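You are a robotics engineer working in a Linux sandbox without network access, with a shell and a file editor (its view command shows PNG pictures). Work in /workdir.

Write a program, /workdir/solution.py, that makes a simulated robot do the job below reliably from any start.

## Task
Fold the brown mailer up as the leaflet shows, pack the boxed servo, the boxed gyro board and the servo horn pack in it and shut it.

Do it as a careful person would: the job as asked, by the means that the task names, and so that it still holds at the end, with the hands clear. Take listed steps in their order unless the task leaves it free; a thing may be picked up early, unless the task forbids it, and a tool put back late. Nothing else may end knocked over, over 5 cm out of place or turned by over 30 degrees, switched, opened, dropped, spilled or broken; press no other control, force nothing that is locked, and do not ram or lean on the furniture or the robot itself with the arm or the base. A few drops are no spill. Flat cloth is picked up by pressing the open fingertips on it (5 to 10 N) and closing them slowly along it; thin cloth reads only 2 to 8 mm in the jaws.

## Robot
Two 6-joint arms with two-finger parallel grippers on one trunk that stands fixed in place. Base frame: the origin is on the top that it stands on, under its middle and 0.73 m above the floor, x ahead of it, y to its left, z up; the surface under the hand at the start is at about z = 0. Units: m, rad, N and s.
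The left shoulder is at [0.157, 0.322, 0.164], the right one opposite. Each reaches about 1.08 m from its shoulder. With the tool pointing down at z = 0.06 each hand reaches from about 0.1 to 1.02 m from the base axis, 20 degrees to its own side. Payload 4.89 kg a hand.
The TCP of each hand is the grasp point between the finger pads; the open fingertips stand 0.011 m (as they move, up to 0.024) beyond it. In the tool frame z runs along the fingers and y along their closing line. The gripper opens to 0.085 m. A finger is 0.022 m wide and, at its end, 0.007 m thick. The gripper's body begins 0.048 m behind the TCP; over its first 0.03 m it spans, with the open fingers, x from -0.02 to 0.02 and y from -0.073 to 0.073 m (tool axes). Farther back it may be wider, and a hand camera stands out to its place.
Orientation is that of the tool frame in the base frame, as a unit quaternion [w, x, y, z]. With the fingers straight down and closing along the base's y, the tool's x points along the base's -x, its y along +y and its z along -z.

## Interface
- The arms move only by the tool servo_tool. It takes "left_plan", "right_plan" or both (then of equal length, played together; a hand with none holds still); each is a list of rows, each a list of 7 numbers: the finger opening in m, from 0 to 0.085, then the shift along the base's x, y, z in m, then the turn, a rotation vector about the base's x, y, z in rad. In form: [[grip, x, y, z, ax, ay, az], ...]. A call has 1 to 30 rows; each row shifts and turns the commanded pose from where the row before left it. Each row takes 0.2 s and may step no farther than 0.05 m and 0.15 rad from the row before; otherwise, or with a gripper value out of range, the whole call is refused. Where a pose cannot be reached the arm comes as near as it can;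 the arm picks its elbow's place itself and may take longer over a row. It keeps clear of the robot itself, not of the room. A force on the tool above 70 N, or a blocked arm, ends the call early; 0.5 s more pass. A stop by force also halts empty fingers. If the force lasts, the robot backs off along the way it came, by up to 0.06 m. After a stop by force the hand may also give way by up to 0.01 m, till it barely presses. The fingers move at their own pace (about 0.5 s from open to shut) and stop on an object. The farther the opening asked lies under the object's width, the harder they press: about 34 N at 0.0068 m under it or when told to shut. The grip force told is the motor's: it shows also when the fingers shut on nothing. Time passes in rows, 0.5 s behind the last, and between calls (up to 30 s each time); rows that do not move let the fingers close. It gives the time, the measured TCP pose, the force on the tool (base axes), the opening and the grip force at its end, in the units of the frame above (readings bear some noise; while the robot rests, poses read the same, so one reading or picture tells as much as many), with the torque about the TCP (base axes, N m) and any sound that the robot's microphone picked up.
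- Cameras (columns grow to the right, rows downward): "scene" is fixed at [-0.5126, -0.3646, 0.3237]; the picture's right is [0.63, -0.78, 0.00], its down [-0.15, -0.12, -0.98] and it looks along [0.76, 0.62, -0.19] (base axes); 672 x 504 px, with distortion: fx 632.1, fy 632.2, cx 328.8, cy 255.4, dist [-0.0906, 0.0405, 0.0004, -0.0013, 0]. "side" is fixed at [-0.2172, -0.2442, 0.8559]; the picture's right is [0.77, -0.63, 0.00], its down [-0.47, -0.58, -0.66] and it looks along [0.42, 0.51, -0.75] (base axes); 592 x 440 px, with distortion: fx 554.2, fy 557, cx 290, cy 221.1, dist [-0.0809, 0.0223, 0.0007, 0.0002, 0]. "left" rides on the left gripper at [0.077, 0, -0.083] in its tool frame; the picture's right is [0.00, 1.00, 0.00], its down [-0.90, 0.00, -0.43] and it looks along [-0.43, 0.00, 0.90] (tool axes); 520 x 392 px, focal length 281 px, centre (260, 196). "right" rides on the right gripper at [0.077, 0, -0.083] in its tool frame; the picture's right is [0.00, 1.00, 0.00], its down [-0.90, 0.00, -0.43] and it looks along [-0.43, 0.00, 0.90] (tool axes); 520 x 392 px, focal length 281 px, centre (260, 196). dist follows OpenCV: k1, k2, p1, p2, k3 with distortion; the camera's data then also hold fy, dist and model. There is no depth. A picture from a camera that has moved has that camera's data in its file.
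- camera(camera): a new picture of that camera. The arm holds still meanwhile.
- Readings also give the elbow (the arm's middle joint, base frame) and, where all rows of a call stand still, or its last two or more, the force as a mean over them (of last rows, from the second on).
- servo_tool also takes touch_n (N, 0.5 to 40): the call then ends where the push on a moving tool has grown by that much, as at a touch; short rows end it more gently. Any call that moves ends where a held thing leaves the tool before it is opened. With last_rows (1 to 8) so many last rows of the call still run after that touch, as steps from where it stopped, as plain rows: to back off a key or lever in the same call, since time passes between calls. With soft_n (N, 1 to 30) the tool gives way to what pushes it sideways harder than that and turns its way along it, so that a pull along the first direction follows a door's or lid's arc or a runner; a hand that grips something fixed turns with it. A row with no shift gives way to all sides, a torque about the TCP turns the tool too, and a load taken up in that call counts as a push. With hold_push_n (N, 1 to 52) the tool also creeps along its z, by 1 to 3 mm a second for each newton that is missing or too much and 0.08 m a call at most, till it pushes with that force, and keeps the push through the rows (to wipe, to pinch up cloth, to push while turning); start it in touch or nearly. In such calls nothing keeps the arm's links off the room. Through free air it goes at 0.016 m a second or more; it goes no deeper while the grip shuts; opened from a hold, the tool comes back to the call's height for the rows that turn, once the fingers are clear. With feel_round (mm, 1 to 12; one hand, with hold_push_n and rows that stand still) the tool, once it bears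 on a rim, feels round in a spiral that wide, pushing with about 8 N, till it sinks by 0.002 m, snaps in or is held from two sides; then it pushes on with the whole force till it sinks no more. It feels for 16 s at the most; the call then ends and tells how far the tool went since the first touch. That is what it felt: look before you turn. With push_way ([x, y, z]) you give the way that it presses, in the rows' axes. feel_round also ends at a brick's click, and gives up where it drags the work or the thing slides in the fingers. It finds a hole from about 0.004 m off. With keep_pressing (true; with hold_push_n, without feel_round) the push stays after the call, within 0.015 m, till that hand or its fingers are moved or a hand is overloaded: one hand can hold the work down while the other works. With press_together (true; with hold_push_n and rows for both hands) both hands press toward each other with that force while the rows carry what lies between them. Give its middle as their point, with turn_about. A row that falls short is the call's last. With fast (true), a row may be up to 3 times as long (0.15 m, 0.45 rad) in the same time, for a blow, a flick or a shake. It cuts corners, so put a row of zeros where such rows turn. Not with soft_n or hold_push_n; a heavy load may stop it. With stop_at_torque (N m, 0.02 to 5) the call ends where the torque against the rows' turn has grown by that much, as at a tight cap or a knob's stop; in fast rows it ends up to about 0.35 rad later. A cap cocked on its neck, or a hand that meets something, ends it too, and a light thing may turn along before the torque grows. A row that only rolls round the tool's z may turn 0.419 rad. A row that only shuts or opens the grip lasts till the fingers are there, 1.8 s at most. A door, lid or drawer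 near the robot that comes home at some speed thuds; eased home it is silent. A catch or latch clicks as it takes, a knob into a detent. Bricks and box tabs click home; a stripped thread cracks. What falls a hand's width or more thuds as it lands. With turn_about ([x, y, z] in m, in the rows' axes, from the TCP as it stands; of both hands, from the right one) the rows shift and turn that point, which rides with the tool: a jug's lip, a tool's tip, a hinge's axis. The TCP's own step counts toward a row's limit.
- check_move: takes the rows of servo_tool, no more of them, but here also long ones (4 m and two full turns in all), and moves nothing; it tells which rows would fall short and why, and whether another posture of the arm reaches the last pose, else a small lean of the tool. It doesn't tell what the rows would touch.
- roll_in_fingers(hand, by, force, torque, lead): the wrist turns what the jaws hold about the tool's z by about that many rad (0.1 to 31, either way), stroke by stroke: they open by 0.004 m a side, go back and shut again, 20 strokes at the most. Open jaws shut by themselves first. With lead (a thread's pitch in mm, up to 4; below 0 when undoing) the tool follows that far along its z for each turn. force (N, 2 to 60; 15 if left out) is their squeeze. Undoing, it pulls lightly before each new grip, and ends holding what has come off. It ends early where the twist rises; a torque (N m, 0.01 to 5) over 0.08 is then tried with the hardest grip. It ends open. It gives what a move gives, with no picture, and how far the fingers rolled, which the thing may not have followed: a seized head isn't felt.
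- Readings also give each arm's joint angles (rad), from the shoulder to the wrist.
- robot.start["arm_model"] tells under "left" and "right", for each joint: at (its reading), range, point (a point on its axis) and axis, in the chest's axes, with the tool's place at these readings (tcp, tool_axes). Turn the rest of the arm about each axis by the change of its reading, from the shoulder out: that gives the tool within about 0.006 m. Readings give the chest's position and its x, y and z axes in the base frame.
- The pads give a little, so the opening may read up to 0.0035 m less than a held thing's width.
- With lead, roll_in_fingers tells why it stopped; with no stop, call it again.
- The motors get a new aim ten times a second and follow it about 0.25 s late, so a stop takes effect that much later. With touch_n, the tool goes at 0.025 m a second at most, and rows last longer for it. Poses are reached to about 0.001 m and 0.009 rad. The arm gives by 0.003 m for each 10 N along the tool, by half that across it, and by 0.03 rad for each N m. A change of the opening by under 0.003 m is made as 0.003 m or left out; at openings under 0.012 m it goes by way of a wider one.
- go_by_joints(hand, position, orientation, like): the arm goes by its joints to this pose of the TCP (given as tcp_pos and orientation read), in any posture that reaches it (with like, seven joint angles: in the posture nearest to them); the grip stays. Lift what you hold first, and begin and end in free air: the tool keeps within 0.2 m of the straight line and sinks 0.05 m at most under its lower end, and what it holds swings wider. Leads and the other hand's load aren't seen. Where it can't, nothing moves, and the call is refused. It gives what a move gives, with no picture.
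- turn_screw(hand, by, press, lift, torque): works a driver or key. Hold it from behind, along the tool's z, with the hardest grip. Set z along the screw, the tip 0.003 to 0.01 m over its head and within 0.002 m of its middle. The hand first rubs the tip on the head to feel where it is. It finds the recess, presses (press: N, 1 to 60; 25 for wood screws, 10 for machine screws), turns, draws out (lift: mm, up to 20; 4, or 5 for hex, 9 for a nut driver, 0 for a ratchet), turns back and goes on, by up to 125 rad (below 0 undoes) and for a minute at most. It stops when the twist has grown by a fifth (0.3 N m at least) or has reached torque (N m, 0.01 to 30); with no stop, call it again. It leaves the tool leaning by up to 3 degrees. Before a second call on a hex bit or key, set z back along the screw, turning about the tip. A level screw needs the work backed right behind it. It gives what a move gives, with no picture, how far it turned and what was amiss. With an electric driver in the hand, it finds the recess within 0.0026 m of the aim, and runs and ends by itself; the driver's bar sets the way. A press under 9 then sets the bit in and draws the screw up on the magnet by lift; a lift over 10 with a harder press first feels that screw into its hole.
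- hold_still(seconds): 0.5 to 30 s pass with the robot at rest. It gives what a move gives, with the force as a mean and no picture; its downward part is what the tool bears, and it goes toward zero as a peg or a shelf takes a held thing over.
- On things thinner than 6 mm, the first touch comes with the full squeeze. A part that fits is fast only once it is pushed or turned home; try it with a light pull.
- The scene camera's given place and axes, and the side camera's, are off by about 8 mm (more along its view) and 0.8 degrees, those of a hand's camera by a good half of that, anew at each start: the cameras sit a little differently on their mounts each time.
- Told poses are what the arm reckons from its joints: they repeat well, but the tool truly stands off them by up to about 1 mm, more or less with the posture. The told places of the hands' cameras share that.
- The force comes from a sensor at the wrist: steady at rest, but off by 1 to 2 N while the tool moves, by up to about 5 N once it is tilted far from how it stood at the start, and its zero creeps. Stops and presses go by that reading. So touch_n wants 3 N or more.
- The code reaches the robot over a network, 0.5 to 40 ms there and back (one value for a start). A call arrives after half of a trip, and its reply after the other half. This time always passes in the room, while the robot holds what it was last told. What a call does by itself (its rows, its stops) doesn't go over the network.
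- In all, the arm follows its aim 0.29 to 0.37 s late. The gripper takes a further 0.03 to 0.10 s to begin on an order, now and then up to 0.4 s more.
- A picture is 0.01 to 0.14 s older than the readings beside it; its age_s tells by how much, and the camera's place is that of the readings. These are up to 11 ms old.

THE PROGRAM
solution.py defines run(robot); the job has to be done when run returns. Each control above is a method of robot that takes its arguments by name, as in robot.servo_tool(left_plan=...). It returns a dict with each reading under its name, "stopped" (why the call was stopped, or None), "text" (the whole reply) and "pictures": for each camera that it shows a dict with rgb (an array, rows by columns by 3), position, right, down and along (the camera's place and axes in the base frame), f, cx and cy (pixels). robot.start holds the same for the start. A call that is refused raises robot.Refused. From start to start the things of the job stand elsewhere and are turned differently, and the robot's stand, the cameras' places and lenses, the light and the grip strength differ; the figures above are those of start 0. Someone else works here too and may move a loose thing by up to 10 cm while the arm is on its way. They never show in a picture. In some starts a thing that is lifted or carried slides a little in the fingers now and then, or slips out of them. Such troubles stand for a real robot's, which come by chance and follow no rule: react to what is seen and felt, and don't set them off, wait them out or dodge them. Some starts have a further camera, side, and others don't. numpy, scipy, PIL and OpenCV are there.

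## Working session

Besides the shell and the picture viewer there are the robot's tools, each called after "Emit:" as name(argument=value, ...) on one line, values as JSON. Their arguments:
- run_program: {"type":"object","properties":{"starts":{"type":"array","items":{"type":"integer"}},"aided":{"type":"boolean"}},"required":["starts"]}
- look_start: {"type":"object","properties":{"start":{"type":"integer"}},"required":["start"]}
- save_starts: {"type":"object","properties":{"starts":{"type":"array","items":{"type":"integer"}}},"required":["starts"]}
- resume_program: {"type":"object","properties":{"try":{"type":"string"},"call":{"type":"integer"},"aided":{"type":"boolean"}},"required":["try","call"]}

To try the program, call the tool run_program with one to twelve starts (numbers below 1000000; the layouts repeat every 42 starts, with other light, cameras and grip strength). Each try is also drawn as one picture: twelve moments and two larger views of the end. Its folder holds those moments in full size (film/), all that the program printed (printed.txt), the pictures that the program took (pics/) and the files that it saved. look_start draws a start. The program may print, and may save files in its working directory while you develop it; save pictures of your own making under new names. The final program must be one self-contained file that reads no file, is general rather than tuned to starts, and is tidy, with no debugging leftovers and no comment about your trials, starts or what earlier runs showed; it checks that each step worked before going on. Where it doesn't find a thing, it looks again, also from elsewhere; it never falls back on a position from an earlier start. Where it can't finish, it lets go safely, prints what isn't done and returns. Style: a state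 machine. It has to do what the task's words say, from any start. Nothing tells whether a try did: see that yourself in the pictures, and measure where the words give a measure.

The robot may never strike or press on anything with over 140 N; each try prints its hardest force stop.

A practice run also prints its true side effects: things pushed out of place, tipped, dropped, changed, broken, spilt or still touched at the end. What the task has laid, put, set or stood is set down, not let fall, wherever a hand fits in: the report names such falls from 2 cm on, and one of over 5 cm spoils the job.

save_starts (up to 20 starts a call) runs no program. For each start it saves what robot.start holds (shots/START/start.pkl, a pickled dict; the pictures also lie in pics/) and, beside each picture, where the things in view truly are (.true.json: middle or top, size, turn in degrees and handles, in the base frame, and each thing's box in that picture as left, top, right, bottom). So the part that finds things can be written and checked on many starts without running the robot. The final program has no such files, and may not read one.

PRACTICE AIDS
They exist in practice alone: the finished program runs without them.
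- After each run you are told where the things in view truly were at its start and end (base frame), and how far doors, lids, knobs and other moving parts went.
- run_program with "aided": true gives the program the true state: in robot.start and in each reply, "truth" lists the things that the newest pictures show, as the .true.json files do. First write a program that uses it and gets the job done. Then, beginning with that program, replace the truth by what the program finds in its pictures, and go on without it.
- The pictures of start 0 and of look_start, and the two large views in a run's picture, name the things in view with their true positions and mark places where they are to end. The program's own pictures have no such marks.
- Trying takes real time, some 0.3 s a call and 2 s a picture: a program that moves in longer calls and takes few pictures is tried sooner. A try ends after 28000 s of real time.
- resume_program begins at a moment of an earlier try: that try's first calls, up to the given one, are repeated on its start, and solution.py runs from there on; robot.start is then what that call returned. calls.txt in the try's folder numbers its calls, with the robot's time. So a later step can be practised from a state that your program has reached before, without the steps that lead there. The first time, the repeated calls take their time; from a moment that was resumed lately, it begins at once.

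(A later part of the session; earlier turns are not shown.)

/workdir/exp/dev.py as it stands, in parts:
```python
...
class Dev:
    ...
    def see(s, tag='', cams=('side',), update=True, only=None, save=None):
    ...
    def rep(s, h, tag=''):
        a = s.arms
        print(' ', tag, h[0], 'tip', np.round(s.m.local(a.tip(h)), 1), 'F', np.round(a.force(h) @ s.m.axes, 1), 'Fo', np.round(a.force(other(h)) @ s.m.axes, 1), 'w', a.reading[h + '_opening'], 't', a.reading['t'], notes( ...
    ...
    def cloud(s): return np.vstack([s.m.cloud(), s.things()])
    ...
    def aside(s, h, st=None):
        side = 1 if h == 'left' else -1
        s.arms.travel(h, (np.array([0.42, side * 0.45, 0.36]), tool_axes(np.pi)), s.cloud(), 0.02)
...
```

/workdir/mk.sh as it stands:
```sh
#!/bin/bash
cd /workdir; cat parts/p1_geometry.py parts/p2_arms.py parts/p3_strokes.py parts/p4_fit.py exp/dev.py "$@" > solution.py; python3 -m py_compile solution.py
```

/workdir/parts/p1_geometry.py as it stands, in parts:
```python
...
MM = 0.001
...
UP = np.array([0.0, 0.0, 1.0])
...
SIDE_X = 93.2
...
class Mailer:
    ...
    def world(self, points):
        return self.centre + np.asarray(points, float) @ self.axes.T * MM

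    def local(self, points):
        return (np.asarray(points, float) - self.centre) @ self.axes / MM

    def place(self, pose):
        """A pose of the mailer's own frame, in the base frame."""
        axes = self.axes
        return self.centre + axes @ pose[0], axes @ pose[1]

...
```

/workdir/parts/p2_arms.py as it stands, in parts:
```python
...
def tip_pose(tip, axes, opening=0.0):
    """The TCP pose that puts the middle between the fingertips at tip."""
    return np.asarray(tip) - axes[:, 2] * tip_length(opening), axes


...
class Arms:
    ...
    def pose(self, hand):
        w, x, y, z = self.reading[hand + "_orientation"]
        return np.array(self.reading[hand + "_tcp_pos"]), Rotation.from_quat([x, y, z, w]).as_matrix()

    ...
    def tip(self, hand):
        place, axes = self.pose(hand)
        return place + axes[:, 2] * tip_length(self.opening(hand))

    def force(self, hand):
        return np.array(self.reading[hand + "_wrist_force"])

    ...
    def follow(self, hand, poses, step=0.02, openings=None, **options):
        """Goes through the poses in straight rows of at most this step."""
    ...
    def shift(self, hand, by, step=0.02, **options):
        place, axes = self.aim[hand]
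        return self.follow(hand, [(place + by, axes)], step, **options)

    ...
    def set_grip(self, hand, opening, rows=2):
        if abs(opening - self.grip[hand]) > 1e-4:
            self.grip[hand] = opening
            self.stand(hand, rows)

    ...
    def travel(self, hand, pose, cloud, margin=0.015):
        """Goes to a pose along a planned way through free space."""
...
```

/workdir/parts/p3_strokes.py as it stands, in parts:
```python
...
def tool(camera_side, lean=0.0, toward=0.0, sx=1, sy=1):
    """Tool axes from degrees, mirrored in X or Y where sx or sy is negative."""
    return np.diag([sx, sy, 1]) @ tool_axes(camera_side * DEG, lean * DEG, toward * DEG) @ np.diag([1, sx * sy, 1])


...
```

Emit:
resume_program(try="runs/030_start23", call=178, aided=true)

```text
start 23: the program ran to its end; ended at 464 s after 62 calls; force stops 0; side effects: pk mailer front is still touched; pk mailer left inner is still touched; picture: runs/032_start23/film.png
truly, at the start (base frame, m): brown mailer middle [0.271, -0.088, 0.002], turned 123.0 degrees; boxed servo middle [0.241, -0.355, 0.01], turned -131.0 degrees; brown mailer inside top [0.267, -0.09, 0.003], turned 123.0 degrees; boxed gyro board middle [0.056, 0.094, 0.009], turned 40.0 degrees; servo horn pack middle [0.261, 0.208, 0.009], turned -30.0 degrees; brown mailer front wall middle [0.344, -0.04, 0.002], turned to 0.0 degrees (shut 90.0, open 0.0); brown mailer left front ear middle [0.406, -0.137, 0.002], turned to -0.0 degrees (shut 90.0, open 0.0); brown mailer right front ear middle [0.28, 0.055, 0.002], turned to -0.0 degrees (shut 90.0, open 0.0); brown mailer left inner wall middle [0.377, -0.251, 0.002], turned to 0.0 degrees (shut 90.0, open 0.0); brown mailer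 left wall top middle [0.358, -0.222, 0.002], turned to 0.0 degrees (shut 90.0, open 0.0)
truly, at the end (base frame, m): brown mailer middle [0.278, -0.089, 0.002], turned -100.0 degrees; boxed servo middle [0.294, -0.377, 0.01], turned -149.0 degrees; brown mailer inside top [0.282, -0.089, 0.003], turned -100.0 degrees; servo horn pack middle [0.261, 0.208, 0.009], turned -30.0 degrees; brown mailer left wall top middle [0.294, 0.002, 0.065], turned to 86.1 degrees (shut 90.0, open 0.0); brown mailer left inner wall middle [0.291, -0.016, 0.038], turned to 67.6 degrees (shut 90.0, open 0.0); brown mailer left outer wall middle [0.294, 0.004, 0.033], turned to 88.4 degrees (shut 90.0, open 0.0); brown mailer left front ear middle [0.263, 0.006, 0.032], turned to 89.4 degrees (shut 90.0, open 0.0); brown mailer front wall middle [0.223, -0.079, 0.033], turned to 90.0 degrees (shut 90.0, open 0.0); brown mailer right front ear middle [0.203, -0.192, 0.032], turned to -0.4 degrees (shut 90.0, open 0.0); brown mailer left lid wing middle [0.358, 0.005, 0.12], turned to 0.6 degrees (shut 90.0, open 0.0); brown mailer right outer wall middle [0.257, -0.212, 0.002], turned to 0.1 degrees (shut 90.0, open 0.0); brown mailer back wall middle [0.336, -0.098, 0.033], turned to 86.2 degrees (shut 90.0, open 0.0); brown mailer lid middle [0.34, -0.099, 0.119], turned to 2.0 degrees (shut 90.0, open 0.0); brown mailer right wall top middle [0.251, -0.246, 0.002], turned to 0.0 degrees (shut 90.0, open 0.0); brown mailer right back ear middle [0.322, -0.212, 0.032], turned to -13.6 degrees (shut 90.0, open 0.0)
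truly, parts that move: brown mailer front wall turns from 90 (shut) to 0 (open) degrees: 0 at the start, 0 to 90.3 on the way, 90 at the end; brown mailer left front ear turns from 90 (shut) to 0 (open) degrees: -0 at the start, -14.9 to 158.5 on the way, 89.4 at the end; brown mailer right front ear turns from 90 (shut) to 0 (open) degrees: -0 at the start, -0.4 to 4.1 on the way, -0.4 at the end; brown mailer left inner wall turns from 90 (shut) to 0 (open) degrees: 0 at the start, -0.1 to 78.7 on the way, 67.6 at the end; brown mailer left wall top turns from 90 (shut) to 0 (open) degrees: 0 at the start, 0 to 98.9 on the way, 86.1 at the end; brown mailer left outer wall turns from 90 (shut) to 0 (open) degrees: -0.2 at the start, -0.2 to 90.5 on the way, 88.4 at the end; brown mailer back wall turns from 90 (shut) to 0 (open) degrees: 88.5 at the start, 79.5 to 92.4 on the way, 86.2 at the end; brown mailer lid turns from 90 (shut) to 0 (open) degrees: 2.1 at the start, 1.8 to 2.4 on the way, 2 at the end
SEE  ([0.279, -0.088, 0.002], -100.0) 0 back=79.6 front=89.9 LFE=93.4 RBE=-13.6
fit 20 left (0, 0)
  pushed l tip [-100.3   59.7  132. ] F [-0.1  0.4  0.3] Fo [ 0.5 -0.5  0.1] w 0.0 t 424.5 
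SEE  ([0.278, -0.088, 0.002], -100.0) 0 back=92.4 LBE=92.2 lid=2.4
SEE  ([0.279, -0.089, 0.002], -100.0) 0 back=87.7 LBE=92.2 lid=2.4 RBE=-13.6
SEE  ([0.279, -0.089, 0.002], -100.0) 0 back=87.2 LFE=93.4 lid=2.3 RBE=-13.6
fit 13 left (0, 0)
  fold 6 l tip [-117.9   -3.7  112.1] F [-2.1  0.2 -0.3] Fo [ 1.5 -0.3  0.5] w 0.0501 t 444.4 
SEE  ([0.279, -0.089, 0.002], -100.0) 0 back=85.7 LBE=92.2 LFE=93.4 LI=6.9 LO=90.5 LT=8.1
  fold 10 l tip [-91.1  -3.5  80.6] F [-0.2  0.3  3.1] Fo [-0.4  0.2 -0.4] w 0.0501 t 446.8 
SEE  ([0.279, -0.089, 0.002], -100.0) 0 back=85.6 LBE=92.2 LFE=93.4 LI=13.1 LO=90.5 LT=55.5 lid=2.2
  fold None l tip [-85.8  -3.8  65.3] F [-1.1  0.7  2.1] Fo [ 1.7 -0.7  0.2] w 0.0501 t 448.1 
SEE  ([0.278, -0.089, 0.002], -100.0) 0 back=85.6 LBE=92.2 LFE=93.4 LI=10.8 LO=90.5 LT=83.6 lid=2.2
  shut 2 l tip [-74.1  -3.3  50.4] F [-0.9  0.6  3.5] Fo [1.3 0.  0.1] w 0.0412 t 450.3 
SEE  ([0.279, -0.089, 0.002], -100.0) 0 back=85.9 LBE=92.3 LFE=94.3 LI=17.0 LO=90.5 LT=97.5 lid=2.1 RBE=-13.6
  shut 4 l tip [-78.9  -3.5  38.7] F [-0.   1.3  2.9] Fo [-1.1 -0.8  2.7] w 0.032 t 453.1 
SEE  ([0.278, -0.089, 0.002], -100.0) 0 back=86.2 LFE=93.6 LI=38.8 LO=90.4 LT=98.9 lid=2.0 RBE=-13.6
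  shut 6 l tip [-83.7  -3.6  33. ] F [0.2 0.6 2.7] Fo [1.  0.1 0.4] w 0.022 t 455.9 
SEE  ([0.278, -0.089, 0.002], -100.0) 0 back=86.3 LFE=92.9 LI=58.7 LO=90.4 LT=98.9 lid=2.0 RBE=-13.6
  shut 9 l tip [-86.9  -3.6  33.3] F [5.1 0.3 8.5] Fo [-3.3 -1.   1.6] w 0.0185 t 458.0 
SEE  ([0.278, -0.088, 0.002], -100.0) 0 back=86.3 LFE=89.5 LI=73.5 LO=89.0 LT=90.4 lid=2.0 RBE=-13.6
  squeezed l tip [-87.   -3.7  33.4] F [ 4.1 -0.1  9. ] Fo [-3.  -0.7  0.8] w 0.0185 t 459.6 
SEE  ([0.278, -0.088, 0.002], -100.0) 0 back=86.3 LFE=89.5 LI=74.9 LO=89.0 LT=89.4 lid=2.0 RBE=-13.6
  loose l tip [-86.8  -3.9  33.7] F [-1.1  0.2  0.3] Fo [ 1.3 -0.6  0.6] w 0.0175 t 462.3 
SEE  ([0.278, -0.089, 0.002], -100.0) 0 back=86.2 LFE=89.5 LI=78.7 LO=89.0 LT=86.7 lid=2.0 RBE=-13.6
  open l tip [-86.8  -3.8  34.8] F [1.  0.5 1.1] Fo [-0.4 -0.2  0.7] w 0.0304 t 464.1 
SEE  ([0.278, -0.089, 0.002], -100.0) 0 back=86.2 LFE=89.4 LI=67.6 LO=88.4 LT=86.1 lid=2.0 RBE=-13.6
```

```bash
cd /workdir; tail -42 runs/032_start23/calls.txt | tr '\n' ';' | cut -c1-1500; echo; python3 -c "
import cv2,numpy as np
a=cv2.imread('runs/032_start23/sq_left.png')
cv2.imwrite('v/tmp.jpg',cv2.resize(a[60:330,130:390],(1040,1080),interpolation=cv2.INTER_CUBIC))"
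```

```text
199 434.8 s servo_tool;200 438.1 s servo_tool;201 439.7 s servo_tool;202 444.4 s servo_tool;203 444.4 s camera;204 444.5 s camera;205 446.8 s servo_tool;206 446.8 s camera;207 446.9 s camera;208 448.1 s servo_tool;209 448.2 s camera;210 448.2 s camera;211 450.3 s servo_tool;212 450.3 s camera;213 450.4 s camera;214 450.4 s camera;215 452.3 s servo_tool;216 453.1 s servo_tool;217 453.2 s camera;218 453.2 s camera;219 453.2 s camera;220 455.1 s servo_tool;221 455.9 s servo_tool;222 456.0 s camera;223 456.0 s camera;224 456.1 s camera;225 458.0 s servo_tool;226 458.0 s camera;227 458.1 s camera;228 458.1 s camera;229 459.6 s servo_tool;230 459.6 s camera;231 459.7 s camera;232 459.7 s camera;233 462.3 s servo_tool;234 462.3 s camera;235 462.4 s camera;236 462.4 s camera;237 464.1 s servo_tool;238 464.1 s camera;239 464.2 s camera;240 464.2 s camera;
```

View /workdir/v/tmp.jpg

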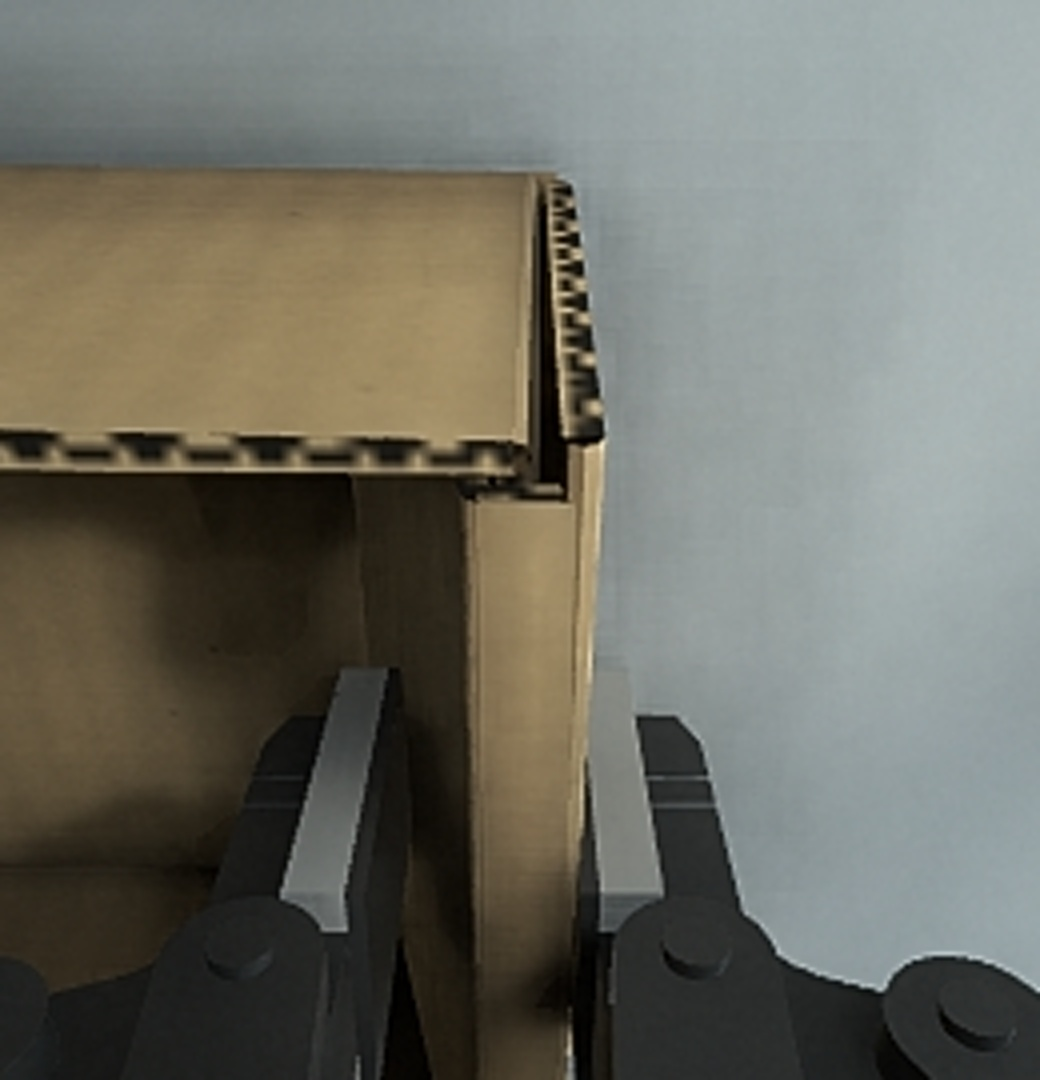

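```bash
cd /workdir; cat > exp/g2.py <<'E'
def run(robot):
    d = Dev(robot); d.see(cams=('left', 'right', 'side', 'scene')); a = d.arms; side = 'left'; h = 'left'; O = ('back', 'left')
    a.grip['right'] = 0.0; R = a.pose(h)[1]; tip = d.m.local(a.tip(h))
    def go(w, z, tag, rows=0):
        p = tip_pose(d.m.world([-(SIDE_X + 1.5 - w / 2), tip[1], z]), R, w * MM)
        a.follow(h, [p], 0.002, [w * MM]); d.rep(h, tag); d.see('', (h, 'side', 'scene'), False, O)
    for w, z in ((19, 36), (16, 38), (13, 39.5), (10, 40)): go(w, z, f'w{w}')
    a.set_grip(h, 0.0, 4); d.rep(h, 'squeezed'); d.see('', (h, 'side', 'scene'), False, O, save='sq')
    for k in range(3):
        a.shift(h, -0.003 * UP, 0.002); d.rep(h, f'down {k}'); d.see('', (h, 'side', 'scene'), False, O)
    a.set_grip(h, 0.016, 4); d.rep(h, 'loose'); d.see('', (h, 'side', 'scene'), False, O)
    a.set_grip(h, 0.03, 4); d.rep(h, 'open'); d.see('', (h, 'side', 'scene'), False, O, save='op')
E
./mk.sh exp/g2.py
```

```text
(no output)
```

Emit:
resume_program(try="runs/032_start23", call=224, aided=true)

```text
start 23: the program ran to its end; ended at 472 s after 44 calls; force stops 0; side effects: pk mailer front is still touched; picture: runs/033_start23/film.png
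truly, at the start (base frame, m): brown mailer middle [0.271, -0.088, 0.002], turned 123.0 degrees; boxed servo middle [0.241, -0.355, 0.01], turned -131.0 degrees; brown mailer inside top [0.267, -0.09, 0.003], turned 123.0 degrees; boxed gyro board middle [0.056, 0.094, 0.009], turned 40.0 degrees; servo horn pack middle [0.261, 0.208, 0.009], turned -30.0 degrees; brown mailer front wall middle [0.344, -0.04, 0.002], turned to 0.0 degrees (shut 90.0, open 0.0); brown mailer left front ear middle [0.406, -0.137, 0.002], turned to -0.0 degrees (shut 90.0, open 0.0); brown mailer right front ear middle [0.28, 0.055, 0.002], turned to -0.0 degrees (shut 90.0, open 0.0); brown mailer left inner wall middle [0.377, -0.251, 0.002], turned to 0.0 degrees (shut 90.0, open 0.0); brown mailer left wall top middle [0.358, -0.222, 0.002], turned to 0.0 degrees (shut 90.0, open 0.0)
truly, at the end (base frame, m): brown mailer middle [0.278, -0.089, 0.002], turned -100.0 degrees; boxed servo middle [0.294, -0.377, 0.01], turned -149.0 degrees; brown mailer inside top [0.282, -0.089, 0.003], turned -100.0 degrees; boxed gyro board middle [0.056, 0.094, 0.009], turned 40.0 degrees; servo horn pack middle [0.261, 0.208, 0.009], turned -30.0 degrees; brown mailer left wall top middle [0.294, 0.0, 0.066], turned to 69.5 degrees (shut 90.0, open 0.0); brown mailer left inner wall middle [0.293, -0.004, 0.036], turned to 109.2 degrees (shut 90.0, open 0.0); brown mailer left outer wall middle [0.294, 0.003, 0.033], turned to 89.9 degrees (shut 90.0, open 0.0); brown mailer left front ear middle [0.263, 0.005, 0.032], turned to 89.5 degrees (shut 90.0, open 0.0); brown mailer left back ear middle [0.327, -0.006, 0.033], turned to 89.5 degrees (shut 90.0, open 0.0); brown mailer front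 wall middle [0.223, -0.079, 0.033], turned to 90.0 degrees (shut 90.0, open 0.0); brown mailer right front ear middle [0.203, -0.192, 0.032], turned to -0.4 degrees (shut 90.0, open 0.0); brown mailer left lid wing middle [0.358, 0.004, 0.12], turned to 0.6 degrees (shut 90.0, open 0.0); brown mailer right outer wall middle [0.257, -0.212, 0.002], turned to 0.7 degrees (shut 90.0, open 0.0); brown mailer back wall middle [0.336, -0.099, 0.033], turned to 86.1 degrees (shut 90.0, open 0.0); brown mailer lid middle [0.34, -0.099, 0.119], turned to 2.0 degrees (shut 90.0, open 0.0)
truly, parts that move: brown mailer front wall turns from 90 (shut) to 0 (open) degrees: 0 at the start, 0 to 90.8 on the way, 90 at the end; brown mailer left front ear turns from 90 (shut) to 0 (open) degrees: -0 at the start, -0 to 94.3 on the way, 89.5 at the end; brown mailer right front ear turns from 90 (shut) to 0 (open) degrees: -0 at the start, -0.4 to -0 on the way, -0.4 at the end; brown mailer left inner wall turns from 90 (shut) to 0 (open) degrees: 0 at the start, 0 to 109.2 on the way, 109.2 at the end; brown mailer left wall top turns from 90 (shut) to 0 (open) degrees: 0 at the start, 0 to 98.9 on the way, 69.5 at the end; brown mailer right outer wall turns from 90 (shut) to 0 (open) degrees: 0.2 at the start, 0.1 to 1 on the way, 0.7 at the end; brown mailer right wall top turns from 90 (shut) to 0 (open) degrees: 0 at the start, 0 to 0 on the way, 0 at the end; brown mailer back wall turns from 90 (shut) to 0 (open) degrees: 79.6 at the start, 79.5 to 92.4 on the way, 86.1 at the end
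SEE  ([0.278, -0.089, 0.002], -100.0) 0 back=86.3 front=90.0 LBE=90.8 LFE=92.9 LI=58.7 LO=90.4 LT=98.9 lid=2.0 RBE=-13.6
  w19 l tip [-85.1  -2.7  33.6] F [-0.1  0.4 -1.2] Fo [ 0.5 -0.2  0.8] w 0.0208 t 457.3 
SEE  ([0.278, -0.089, 0.002], -100.0) 0 back=86.3 LFE=91.8 LI=61.7 LO=89.9 LT=98.2 RBE=-13.6
  w16 l tip [-86.5  -2.9  36. ] F [ 0.5  1.2 -2.9] Fo [ 0.2 -1.1  2.2] w 0.0196 t 458.6 
SEE  ([0.278, -0.088, 0.003], -100.0) 1 back=86.3 LBE=89.5 LFE=89.5 LI=66.1 LO=89.1 LT=95.7 RBE=-13.6
  w13 l tip [-87.   -2.3  37.1] F [ 1.7  0.7 -1.9] Fo [-0.9 -0.3  1.8] w 0.0179 t 460.4 
SEE  ([0.279, -0.088, 0.004], -100.0) 1 back=86.2 LBE=89.4 LFE=89.5 LI=75.6 LO=89.0 LT=88.9 RBE=-13.6
  w10 l tip [-88.7  -2.6  37.9] F [ 3.3  0.3 -2. ] Fo [-2.6 -0.2  1.8] w 0.0164 t 462.0 
SEE  ([0.279, -0.087, 0.004], -100.0) 1 back=86.2 LBE=89.4 LFE=89.5 LI=84.4 LO=89.0 LT=82.8 RBE=-13.6
  squeezed l tip [-89.   -2.5  37.9] F [ 2.5  0.7 -1.1] Fo [-2.3 -0.3  1.8] w 0.0156 t 463.6 
SEE  ([0.279, -0.087, 0.004], -100.0) 1 back=86.2 LBE=89.4 LFE=89.5 LI=89.5 LO=89.1 LT=79.4
  down 0 l tip [-88.5  -2.5  36.5] F [0.9 0.6 1.1] Fo [-1.7 -0.2  1.3] w 0.0156 t 464.9 
SEE  ([0.279, -0.088, 0.003], -100.0) 1 back=86.2 LBE=89.4 LFE=89.5 LI=90.3 LO=89.1 LT=78.9
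  down 1 l tip [-88.4  -2.8  34.6] F [1.6 0.2 6. ] Fo [-2.8  0.2  0.4] w 0.0152 t 466.1 
SEE  ([0.278, -0.089, 0.002], -100.0) 0 back=86.2 LBE=89.4 LFE=89.5 LI=91.1 LO=89.1 LT=78.4
  down 2 l tip [-88.1  -2.6  34.2] F [-0.  -1.6 14.8] Fo [ 1.8 -2.2  1.9] w 0.0148 t 467.3 
SEE  ([0.278, -0.089, 0.002], -100.0) 0 back=86.2 LBE=89.4 LFE=89.5 LI=93.3 LO=89.2 LT=77.0
  loose l tip [-88.7  -2.7  34.6] F [-0.7  0.3  0. ] Fo [ 0.2 -0.1  0.6] w 0.0164 t 470.0 
SEE  ([0.278, -0.089, 0.002], -100.0) 0 back=86.1 LBE=89.5 LFE=89.5 LI=109.2 LO=89.9 LT=69.5
  open l tip [-88.7  -2.8  35.3] F [-0.3  0.4 -0.2] Fo [ 0.5 -0.2  0.6] w 0.0304 t 471.8 
SEE  ([0.278, -0.089, 0.002], -100.0) 0 back=86.1 LBE=89.5 LFE=89.5 LI=109.2 LO=89.9 LT=69.5
```

```bash
cd /workdir; grep -i -c click runs/033_start23/*.txt; cat > exp/g2.py <<'E'
def run(robot):
    d = Dev(robot); d.see(cams=('left', 'right', 'side', 'scene')); a = d.arms; side = 'left'; h = 'left'; O = ('back', 'left')
    a.grip['right'] = 0.0; a.grip[h] = 0.03
    a.shift(h, 0.09 * UP); print(a.reading['text']); print([k for k in a.reading]); d.see('', (h, 'side', 'scene', 'right'), True, O, save='up')
    a.set_grip('right', 0.03); a.shift('right', 0.07 * UP); d.aside('right')
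    a.set_grip(h, 0.085)
    for k, (tip, ax) in enumerate((((-30, -10, 75), tool(0, 15, 0)), ((-50, -10, 75), tool(270, 0, 0)), ((10, 0, 80), tool(0, 30, 0)))):
        try: a.travel(h, d.m.place(tip_pose(np.array(tip) * MM, ax, 0.085)), d.cloud(), 0.005); d.see('', (h,), False, O, save=f'in{k}')
        except Trouble as e: print(k, e)
E
./mk.sh exp/g2.py; tail -3 runs/033_start23/calls.txt
```

```text
runs/033_start23/calls.txt:0
runs/033_start23/printed.txt:0
266 471.8 s camera
267 471.9 s camera
268 471.9 s camera
```

Emit:
resume_program(try="runs/033_start23", call=268, aided=true)

```text
start 23: the program ran to its end; ended at 499 s after 20 calls; force stops 0; side effects: none; picture: runs/034_start23/film.png
truly, at the start (base frame, m): brown mailer middle [0.271, -0.088, 0.002], turned 123.0 degrees; boxed servo middle [0.241, -0.355, 0.01], turned -131.0 degrees; brown mailer inside top [0.267, -0.09, 0.003], turned 123.0 degrees; boxed gyro board middle [0.056, 0.094, 0.009], turned 40.0 degrees; servo horn pack middle [0.261, 0.208, 0.009], turned -30.0 degrees; brown mailer front wall middle [0.344, -0.04, 0.002], turned to 0.0 degrees (shut 90.0, open 0.0); brown mailer left front ear middle [0.406, -0.137, 0.002], turned to -0.0 degrees (shut 90.0, open 0.0); brown mailer right front ear middle [0.28, 0.055, 0.002], turned to -0.0 degrees (shut 90.0, open 0.0); brown mailer left inner wall middle [0.377, -0.251, 0.002], turned to 0.0 degrees (shut 90.0, open 0.0); brown mailer left wall top middle [0.358, -0.222, 0.002], turned to 0.0 degrees (shut 90.0, open 0.0)
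truly, at the end (base frame, m): brown mailer middle [0.283, -0.091, 0.002], turned -98.0 degrees; boxed servo middle [0.294, -0.377, 0.01], turned -149.0 degrees; brown mailer inside top [0.287, -0.092, 0.003], turned -98.0 degrees; boxed gyro board middle [0.056, 0.094, 0.009], turned 40.0 degrees; servo horn pack middle [0.261, 0.208, 0.009], turned -30.0 degrees; brown mailer front wall middle [0.227, -0.083, 0.033], turned to 90.0 degrees (shut 90.0, open 0.0); brown mailer lid middle [0.353, -0.101, 0.119], turned to 1.3 degrees (shut 90.0, open 0.0); brown mailer back wall middle [0.343, -0.099, 0.033], turned to 82.5 degrees (shut 90.0, open 0.0); brown mailer left wall top middle [0.295, -0.002, 0.066], turned to 69.5 degrees (shut 90.0, open 0.0); brown mailer left inner wall middle [0.295, -0.006, 0.036], turned to 109.1 degrees (shut 90.0, open 0.0); brown mailer left outer wall middle [0.296, 0.001, 0.033], turned to 89.9 degrees (shut 90.0, open 0.0); brown mailer right lid wing middle [0.339, -0.205, 0.119], turned to 0.2 degrees (shut 90.0, open 0.0); brown mailer left front ear middle [0.264, 0.002, 0.032], turned to 89.5 degrees (shut 90.0, open 0.0); brown mailer left back ear middle [0.331, -0.007, 0.035], turned to 89.5 degrees (shut 90.0, open 0.0); brown mailer right front ear middle [0.211, -0.197, 0.032], turned to -0.4 degrees (shut 90.0, open 0.0); brown mailer right back ear middle [0.333, -0.213, 0.031], turned to -13.6 degrees (shut 90.0, open 0.0)
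truly, parts that move: brown mailer front wall turns from 90 (shut) to 0 (open) degrees: 0 at the start, 0 to 90.8 on the way, 90 at the end; brown mailer left front ear turns from 90 (shut) to 0 (open) degrees: -0 at the start, -0 to 92.9 on the way, 89.5 at the end; brown mailer right front ear turns from 90 (shut) to 0 (open) degrees: -0 at the start, -0.4 to -0 on the way, -0.4 at the end; brown mailer left inner wall turns from 90 (shut) to 0 (open) degrees: 0 at the start, 0 to 109.2 on the way, 109.1 at the end; brown mailer left wall top turns from 90 (shut) to 0 (open) degrees: 0 at the start, 0 to 98.9 on the way, 69.5 at the end; brown mailer left outer wall turns from 90 (shut) to 0 (open) degrees: 90.4 at the start, 89 to 90.4 on the way, 89.9 at the end; brown mailer left lid wing turns from 90 (shut) to 0 (open) degrees: 0.6 at the start, 0.6 to 0.6 on the way, 0.6 at the end; brown mailer right outer wall turns from 90 (shut) to 0 (open) degrees: 0.1 at the start, 0.1 to 1 on the way, 0.6 at the end
SEE  ([0.278, -0.089, 0.002], -100.0) 0 back=86.1 front=90.0 LBE=89.5 LFE=89.5 LI=109.2 LO=89.9 LT=69.5 lid=2.0
t: 473.8
left_tcp_pos: [0.2872, 0.0004, 0.1434]
left_orientation: [0.069, 0.085, 0.994, -0.007]
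left_wrist_force: [0.3, 0.3, -0.7]
left_ft_torque: [-0.02, 0.01, 0.02]
left_opening: 0.0304
left_finger_force: 0.1
left_joint angles: [0.834, 0.026, 0.0, 2.131, 2.265, 1.655, 0.66]
left_elbow: [0.0619, 0.4069, 0.5891]
right_tcp_pos: [0.2134, -0.1338, 0.0608]
right_orientation: [0.0, -0.643, 0.766, -0.001]
right_wrist_force: [-0.2, -0.6, 0.5]
right_ft_torque: [0.17, -0.08, -0.01]
right_opening: 0.0029
right_finger_force: 38.0
right_joint angles: [0.654, -0.19, 0.0, 2.55, 2.361, 1.571, -0.744]
right_elbow: [-0.008, -0.463, 0.581]
left joints allow a turn about the tool's z of: [3.665, -2.269]
chest position: [0.0, -0.0, 0.1641]
chest axes: [[1.0, 0.0, 0.0], [0.0, 1.0, 0.0], [0.0, 0.0, 1.0]]
['stopped', 'text', 't', 'left_tcp_pos', 'left_orientation', 'left_wrist_force', 'left_ft_torque', 'left_opening', 'left_finger_force', 'left_joint angles', 'left_elbow', 'right_tcp_pos', 'right_orientation', 'right_wrist_force', 'right_ft_torque', 'right_opening', 'right_finger_force', 'right_joint angles', 'right_elbow', "left joints allow a turn about the tool's z of", 'chest position', 'chest axes', 'truth', 'pictures']
SEE  ([0.278, -0.089, 0.002], -100.0) 0 back=86.1 LBE=89.5 LFE=89.5 LI=109.1 LO=89.9 LT=69.5
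SEE  ([0.278, -0.089, 0.002], -100.0) 0 back=85.0 LBE=89.5 LFE=89.5 LI=109.1 LO=89.9 LT=69.5
SEE  ([0.279, -0.089, 0.002], -100.0) 0 back=84.9 LBE=89.5 LFE=89.5 LI=109.1 LO=89.9 LT=69.5
SEE  ([0.283, -0.091, 0.002], -98.0) 0 back=82.5 LBE=89.5 LFE=89.5 LI=109.1 LO=89.9 LT=69.5 RBE=-13.6
```

```bash
cd /workdir; python3 -c "
import cv2,numpy as np
r='runs/034_start23/'
f=lambda x:cv2.resize(cv2.imread(r+x+'.png'),(900,678),interpolation=cv2.INTER_CUBIC)
g=lambda x:(255*(x/255.)**0.7).astype(np.uint8)
cv2.imwrite('v/tmp.jpg',g(np.vstack([np.hstack([f('up_left'),f('in0_left')]),np.hstack([f('in1_left'),f('in2_left')])])))"
```

```text
(no output)
```

View /workdir/v/tmp.jpg

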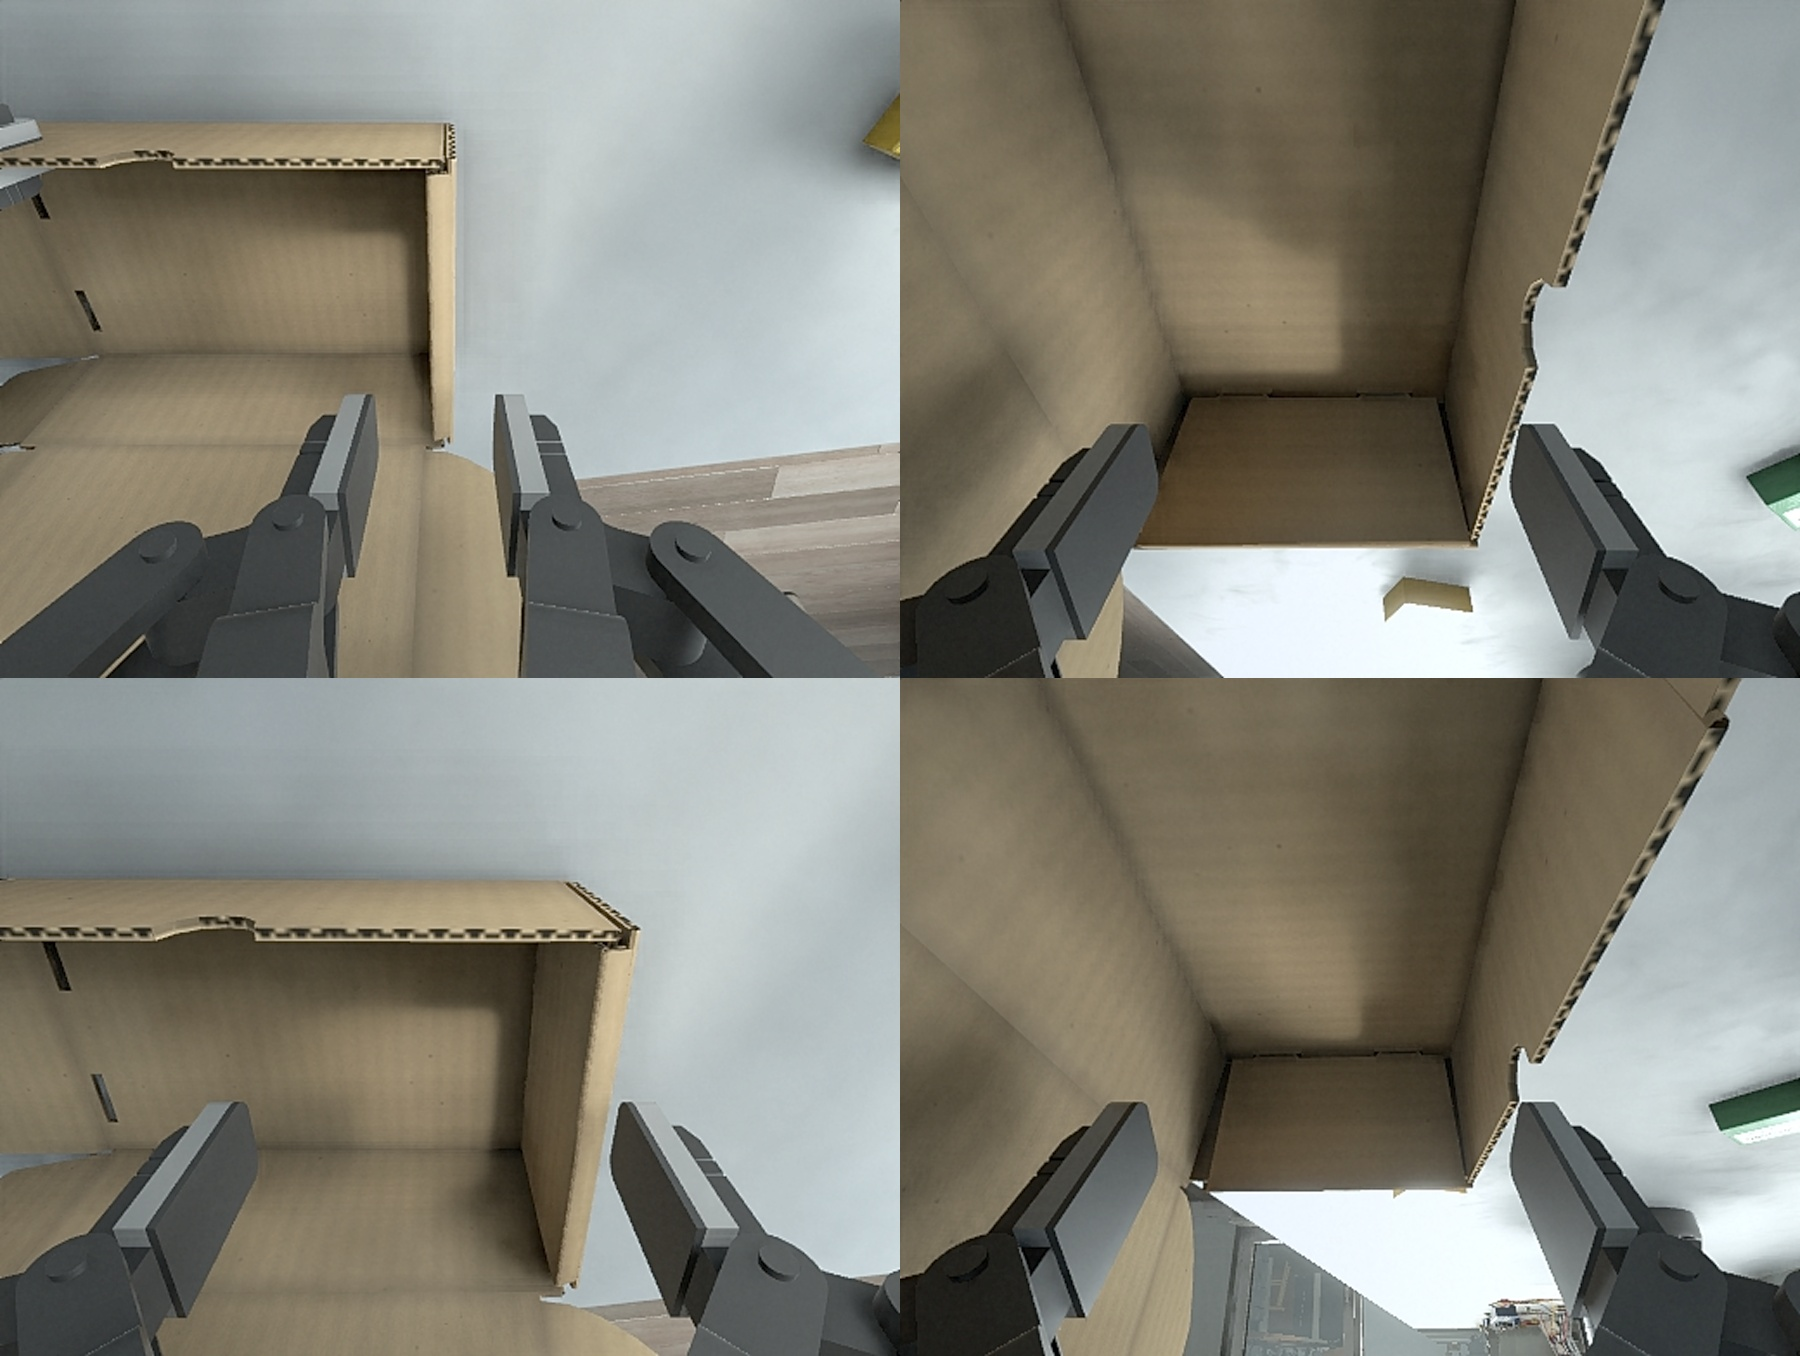

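```bash
cd /workdir; cat > exp/g2.py <<'E'
def run(robot):
    d = Dev(robot); d.see(cams=('left', 'right', 'side', 'scene')); a = d.arms; side = 'left'; h = 'left'; O = ('back', 'left')
    a.grip['right'] = 0.0; a.grip[h] = 0.03; R = a.pose(h)[1]; tip = d.m.local(a.tip(h))
    def look(tag): d.rep(h, tag); d.see('', (h, 'side'), False, O)
    a.follow(h, [tip_pose(d.m.world([-89.8, tip[1], 25]), R, 0.03)], 0.005)
    for w in (0.013, 0.009, 0.006, 0.0, 0.03):
        a.set_grip(h, w, 3); look(f'w{w}')
    a.shift(h, 0.06 * UP); a.set_grip(h, 0.0, 3)
    a.follow(h, [tip_pose(d.m.world([-88, 0, 75]), d.m.tool(270), 0.0)], 0.01); a.shift(h, -0.02 * UP, 0.002, touch_n=4); look('touch')
    for k in range(6):
        a.shift(h, -0.0015 * UP, 0.002); look(f'down {k}')
        if a.force(h)[2] > 24: break
    a.shift(h, 0.03 * UP, 0.005); look('up')
E
./mk.sh exp/g2.py
```

```text
(no output)
```

Emit:
resume_program(try="runs/033_start23", call=268, aided=true)

```text
start 23: the program ran to its end; ended at 494 s after 47 calls; force stops 0; side effects: pk mailer front is still touched; picture: runs/035_start23/film.png
truly, at the start (base frame, m): brown mailer middle [0.271, -0.088, 0.002], turned 123.0 degrees; boxed servo middle [0.241, -0.355, 0.01], turned -131.0 degrees; brown mailer inside top [0.267, -0.09, 0.003], turned 123.0 degrees; boxed gyro board middle [0.056, 0.094, 0.009], turned 40.0 degrees; servo horn pack middle [0.261, 0.208, 0.009], turned -30.0 degrees; brown mailer front wall middle [0.344, -0.04, 0.002], turned to 0.0 degrees (shut 90.0, open 0.0); brown mailer left front ear middle [0.406, -0.137, 0.002], turned to -0.0 degrees (shut 90.0, open 0.0); brown mailer right front ear middle [0.28, 0.055, 0.002], turned to -0.0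 degrees (shut 90.0, open 0.0); brown mailer left inner wall middle [0.377, -0.251, 0.002], turned to 0.0 degrees (shut 90.0, open 0.0); brown mailer left wall top middle [0.358, -0.222, 0.002], turned to 0.0 degrees (shut 90.0, open 0.0)
truly, at the end (base frame, m): brown mailer middle [0.278, -0.089, 0.002], turned -100.0 degrees; boxed servo middle [0.294, -0.377, 0.01], turned -149.0 degrees; brown mailer inside top [0.282, -0.089, 0.003], turned -100.0 degrees; boxed gyro board middle [0.056, 0.094, 0.009], turned 40.0 degrees; servo horn pack middle [0.261, 0.208, 0.009], turned -30.0 degrees; brown mailer left wall top middle [0.294, 0.0, 0.065], turned to 90.4 degrees (shut 90.0, open 0.0); brown mailer front wall middle [0.223, -0.079, 0.033], turned to 90.0 degrees (shut 90.0, open 0.0); brown mailer left lid wing middle [0.354, 0.005, 0.12], turned to 0.6 degrees (shut 90.0, open 0.0); brown mailer right front ear middle [0.203, -0.192, 0.032], turned to -0.4 degrees (shut 90.0, open 0.0); brown mailer left inner wall middle [0.293, -0.004, 0.034], turned to 88.9 degrees (shut 90.0, open 0.0); brown mailer left outer wall middle [0.294, 0.003, 0.033], turned to 89.6 degrees (shut 90.0, open 0.0); brown mailer left front ear middle [0.263, 0.005, 0.032], turned to 89.5 degrees (shut 90.0, open 0.0); brown mailer lid middle [0.336, -0.099, 0.12], turned to 1.9 degrees (shut 90.0, open 0.0); brown mailer right outer wall middle [0.257, -0.212, 0.002], turned to 0.7 degrees (shut 90.0, open 0.0); brown mailer back wall middle [0.335, -0.099, 0.033], turned to 88.1 degrees (shut 90.0, open 0.0); brown mailer right wall top middle [0.251, -0.246, 0.002], turned to 0.0 degrees (shut 90.0, open 0.0)
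truly, parts that move: brown mailer front wall turns from 90 (shut) to 0 (open) degrees: 0 at the start, 0 to 90.1 on the way, 90 at the end; brown mailer left front ear turns from 90 (shut) to 0 (open) degrees: -0 at the start, -0 to 89.6 on the way, 89.5 at the end; brown mailer right front ear turns from 90 (shut) to 0 (open) degrees: -0 at the start, -0.4 to -0 on the way, -0.4 at the end; brown mailer left inner wall turns from 90 (shut) to 0 (open) degrees: 0 at the start, 0 to 109.2 on the way, 88.9 at the end; brown mailer left wall top turns from 90 (shut) to 0 (open) degrees: 0 at the start, 0 to 91.5 on the way, 90.4 at the end; brown mailer left outer wall turns from 90 (shut) to 0 (open) degrees: 89.9 at the start, 89.6 to 90 on the way, 89.6 at the end; brown mailer left back ear turns from 90 (shut) to 0 (open) degrees: 89.5 at the start, 89.5 to 89.6 on the way, 89.5 at the end; brown mailer left lid wing turns from 90 (shut) to 0 (open) degrees: 0.6 at the start, 0.6 to 0.6 on the way, 0.6 at the end
  0.5 0.4] Fo [ 0.6 -0.2  0.6] w 0.0133 t 474.9 
SEE  ([0.278, -0.089, 0.002], -100.0) 0 back=86.1 LBE=89.5 LFE=89.5 LI=109.1 LO=89.9 LT=69.5
  w0.009 l tip [-90.4  -3.2  18.6] F [-0.3  0.1  0.2] Fo [ 0.7 -0.1  0.5] w 0.0092 t 476.2 
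SEE  ([0.278, -0.089, 0.002], -100.0) 0 back=86.1 LBE=89.6 LFE=89.6 LI=108.6 LO=89.9 LT=71.5
  w0.006 l tip [-90.5  -3.2  18.5] F [-0.1  0.3  0. ] Fo [0.8 0.  0.4] w 0.0092 t 477.8 
SEE  ([0.278, -0.089, 0.002], -100.0) 0 back=86.1 LBE=89.5 LFE=89.6 LI=108.6 LO=90.0 LT=71.5
  w0.0 l tip [-90.5  -3.2  18.5] F [-0.4  0.1  0.1] Fo [0.9 0.1 0.5] w 0.0092 t 479.1 
SEE  ([0.278, -0.089, 0.002], -100.0) 0 back=86.1 LBE=89.5 LFE=89.6 LI=108.6 LO=90.0 LT=71.5
  w0.03 l tip [-90.5  -3.3  19.2] F [-0.1 -0.1  0.1] Fo [0.4 0.2 0.3] w 0.0304 t 480.9 
SEE  ([0.278, -0.089, 0.002], -100.0) 0 back=86.1 LBE=89.5 LFE=89.5 LI=102.4 LO=89.7 LT=76.8
  touch l tip [-88.2   0.1  66.4] F [-0.3  0.   1.3] Fo [ 1.  -0.1 -0.1] w 0.0 t 486.4 ['heard: click, click', "stopped in row 4 (left hand): the force on the tool changed by as much as was asked; the commanded pose now lies on the row's line, as far along as the tool got"]
SEE  ([0.278, -0.089, 0.002], -100.0) 0 back=87.8 LBE=89.5 LFE=89.5 LI=97.9 LO=89.6 LT=81.3
  down 0 l tip [-88.2   0.1  66.3] F [-0.5 -0.2  3.7] Fo [ 0.8  0.  -0.1] w 0.0 t 487.3 
SEE  ([0.278, -0.089, 0.002], -100.0) 0 back=88.0 LBE=89.5 LFE=89.5 LI=97.9 LO=89.6 LT=81.3
  down 1 l tip [-88.    0.1  66.1] F [-0.7 -1.2  8.2] Fo [ 0.9  0.2 -0.4] w 0.0 t 488.3 
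SEE  ([0.278, -0.089, 0.002], -100.0) 0 back=88.0 LBE=89.5 LFE=89.5 LI=97.9 LO=89.8 LT=81.3
  down 2 l tip [-88.2   0.2  66. ] F [ 0.3 -1.9 10.1] Fo [ 1.8 -0.5  1.3] w 0.0 t 489.2 
SEE  ([0.278, -0.089, 0.002], -100.0) 0 back=88.0 LBE=89.5 LFE=89.5 LI=97.8 LO=89.6 LT=81.5
  down 3 l tip [-87.6   0.1  65.9] F [-0.  -2.2 14. ] Fo [ 0.4  0.5 -0.2] w 0.0 t 490.2 
SEE  ([0.278, -0.089, 0.002], -100.0) 0 back=88.0 LBE=89.6 LFE=89.6 LI=97.4 LO=89.9 LT=82.4
  down 4 l tip [-87.8   0.1  65.4] F [ 0.2 -3.5 18.1] Fo [ 0.6  0.2 -0.2] w 0.0 t 491.1 
SEE  ([0.278, -0.089, 0.002], -100.0) 0 back=88.1 LBE=89.6 LFE=89.6 LI=93.2 LO=89.8 LT=87.2
  down 5 l tip [-87.4   0.2  65. ] F [ 0.3 -4.2 20.9] Fo [ 0.7  0.5 -0.2] w 0.0 t 492.1 
SEE  ([0.278, -0.089, 0.002], -100.0) 0 back=88.1 LBE=89.6 LFE=89.6 LI=88.9 LO=89.8 LT=91.5
  up l tip [-88.   -0.2  87.7] F [-0.3  0.5 -0.1] Fo [ 0.8 -0.1 -0.2] w 0.0 t 494.3 
SEE  ([0.278, -0.089, 0.002], -100.0) 0 back=88.1 LBE=89.5 LFE=89.5 LI=88.9 LO=89.6 LT=90.4
```

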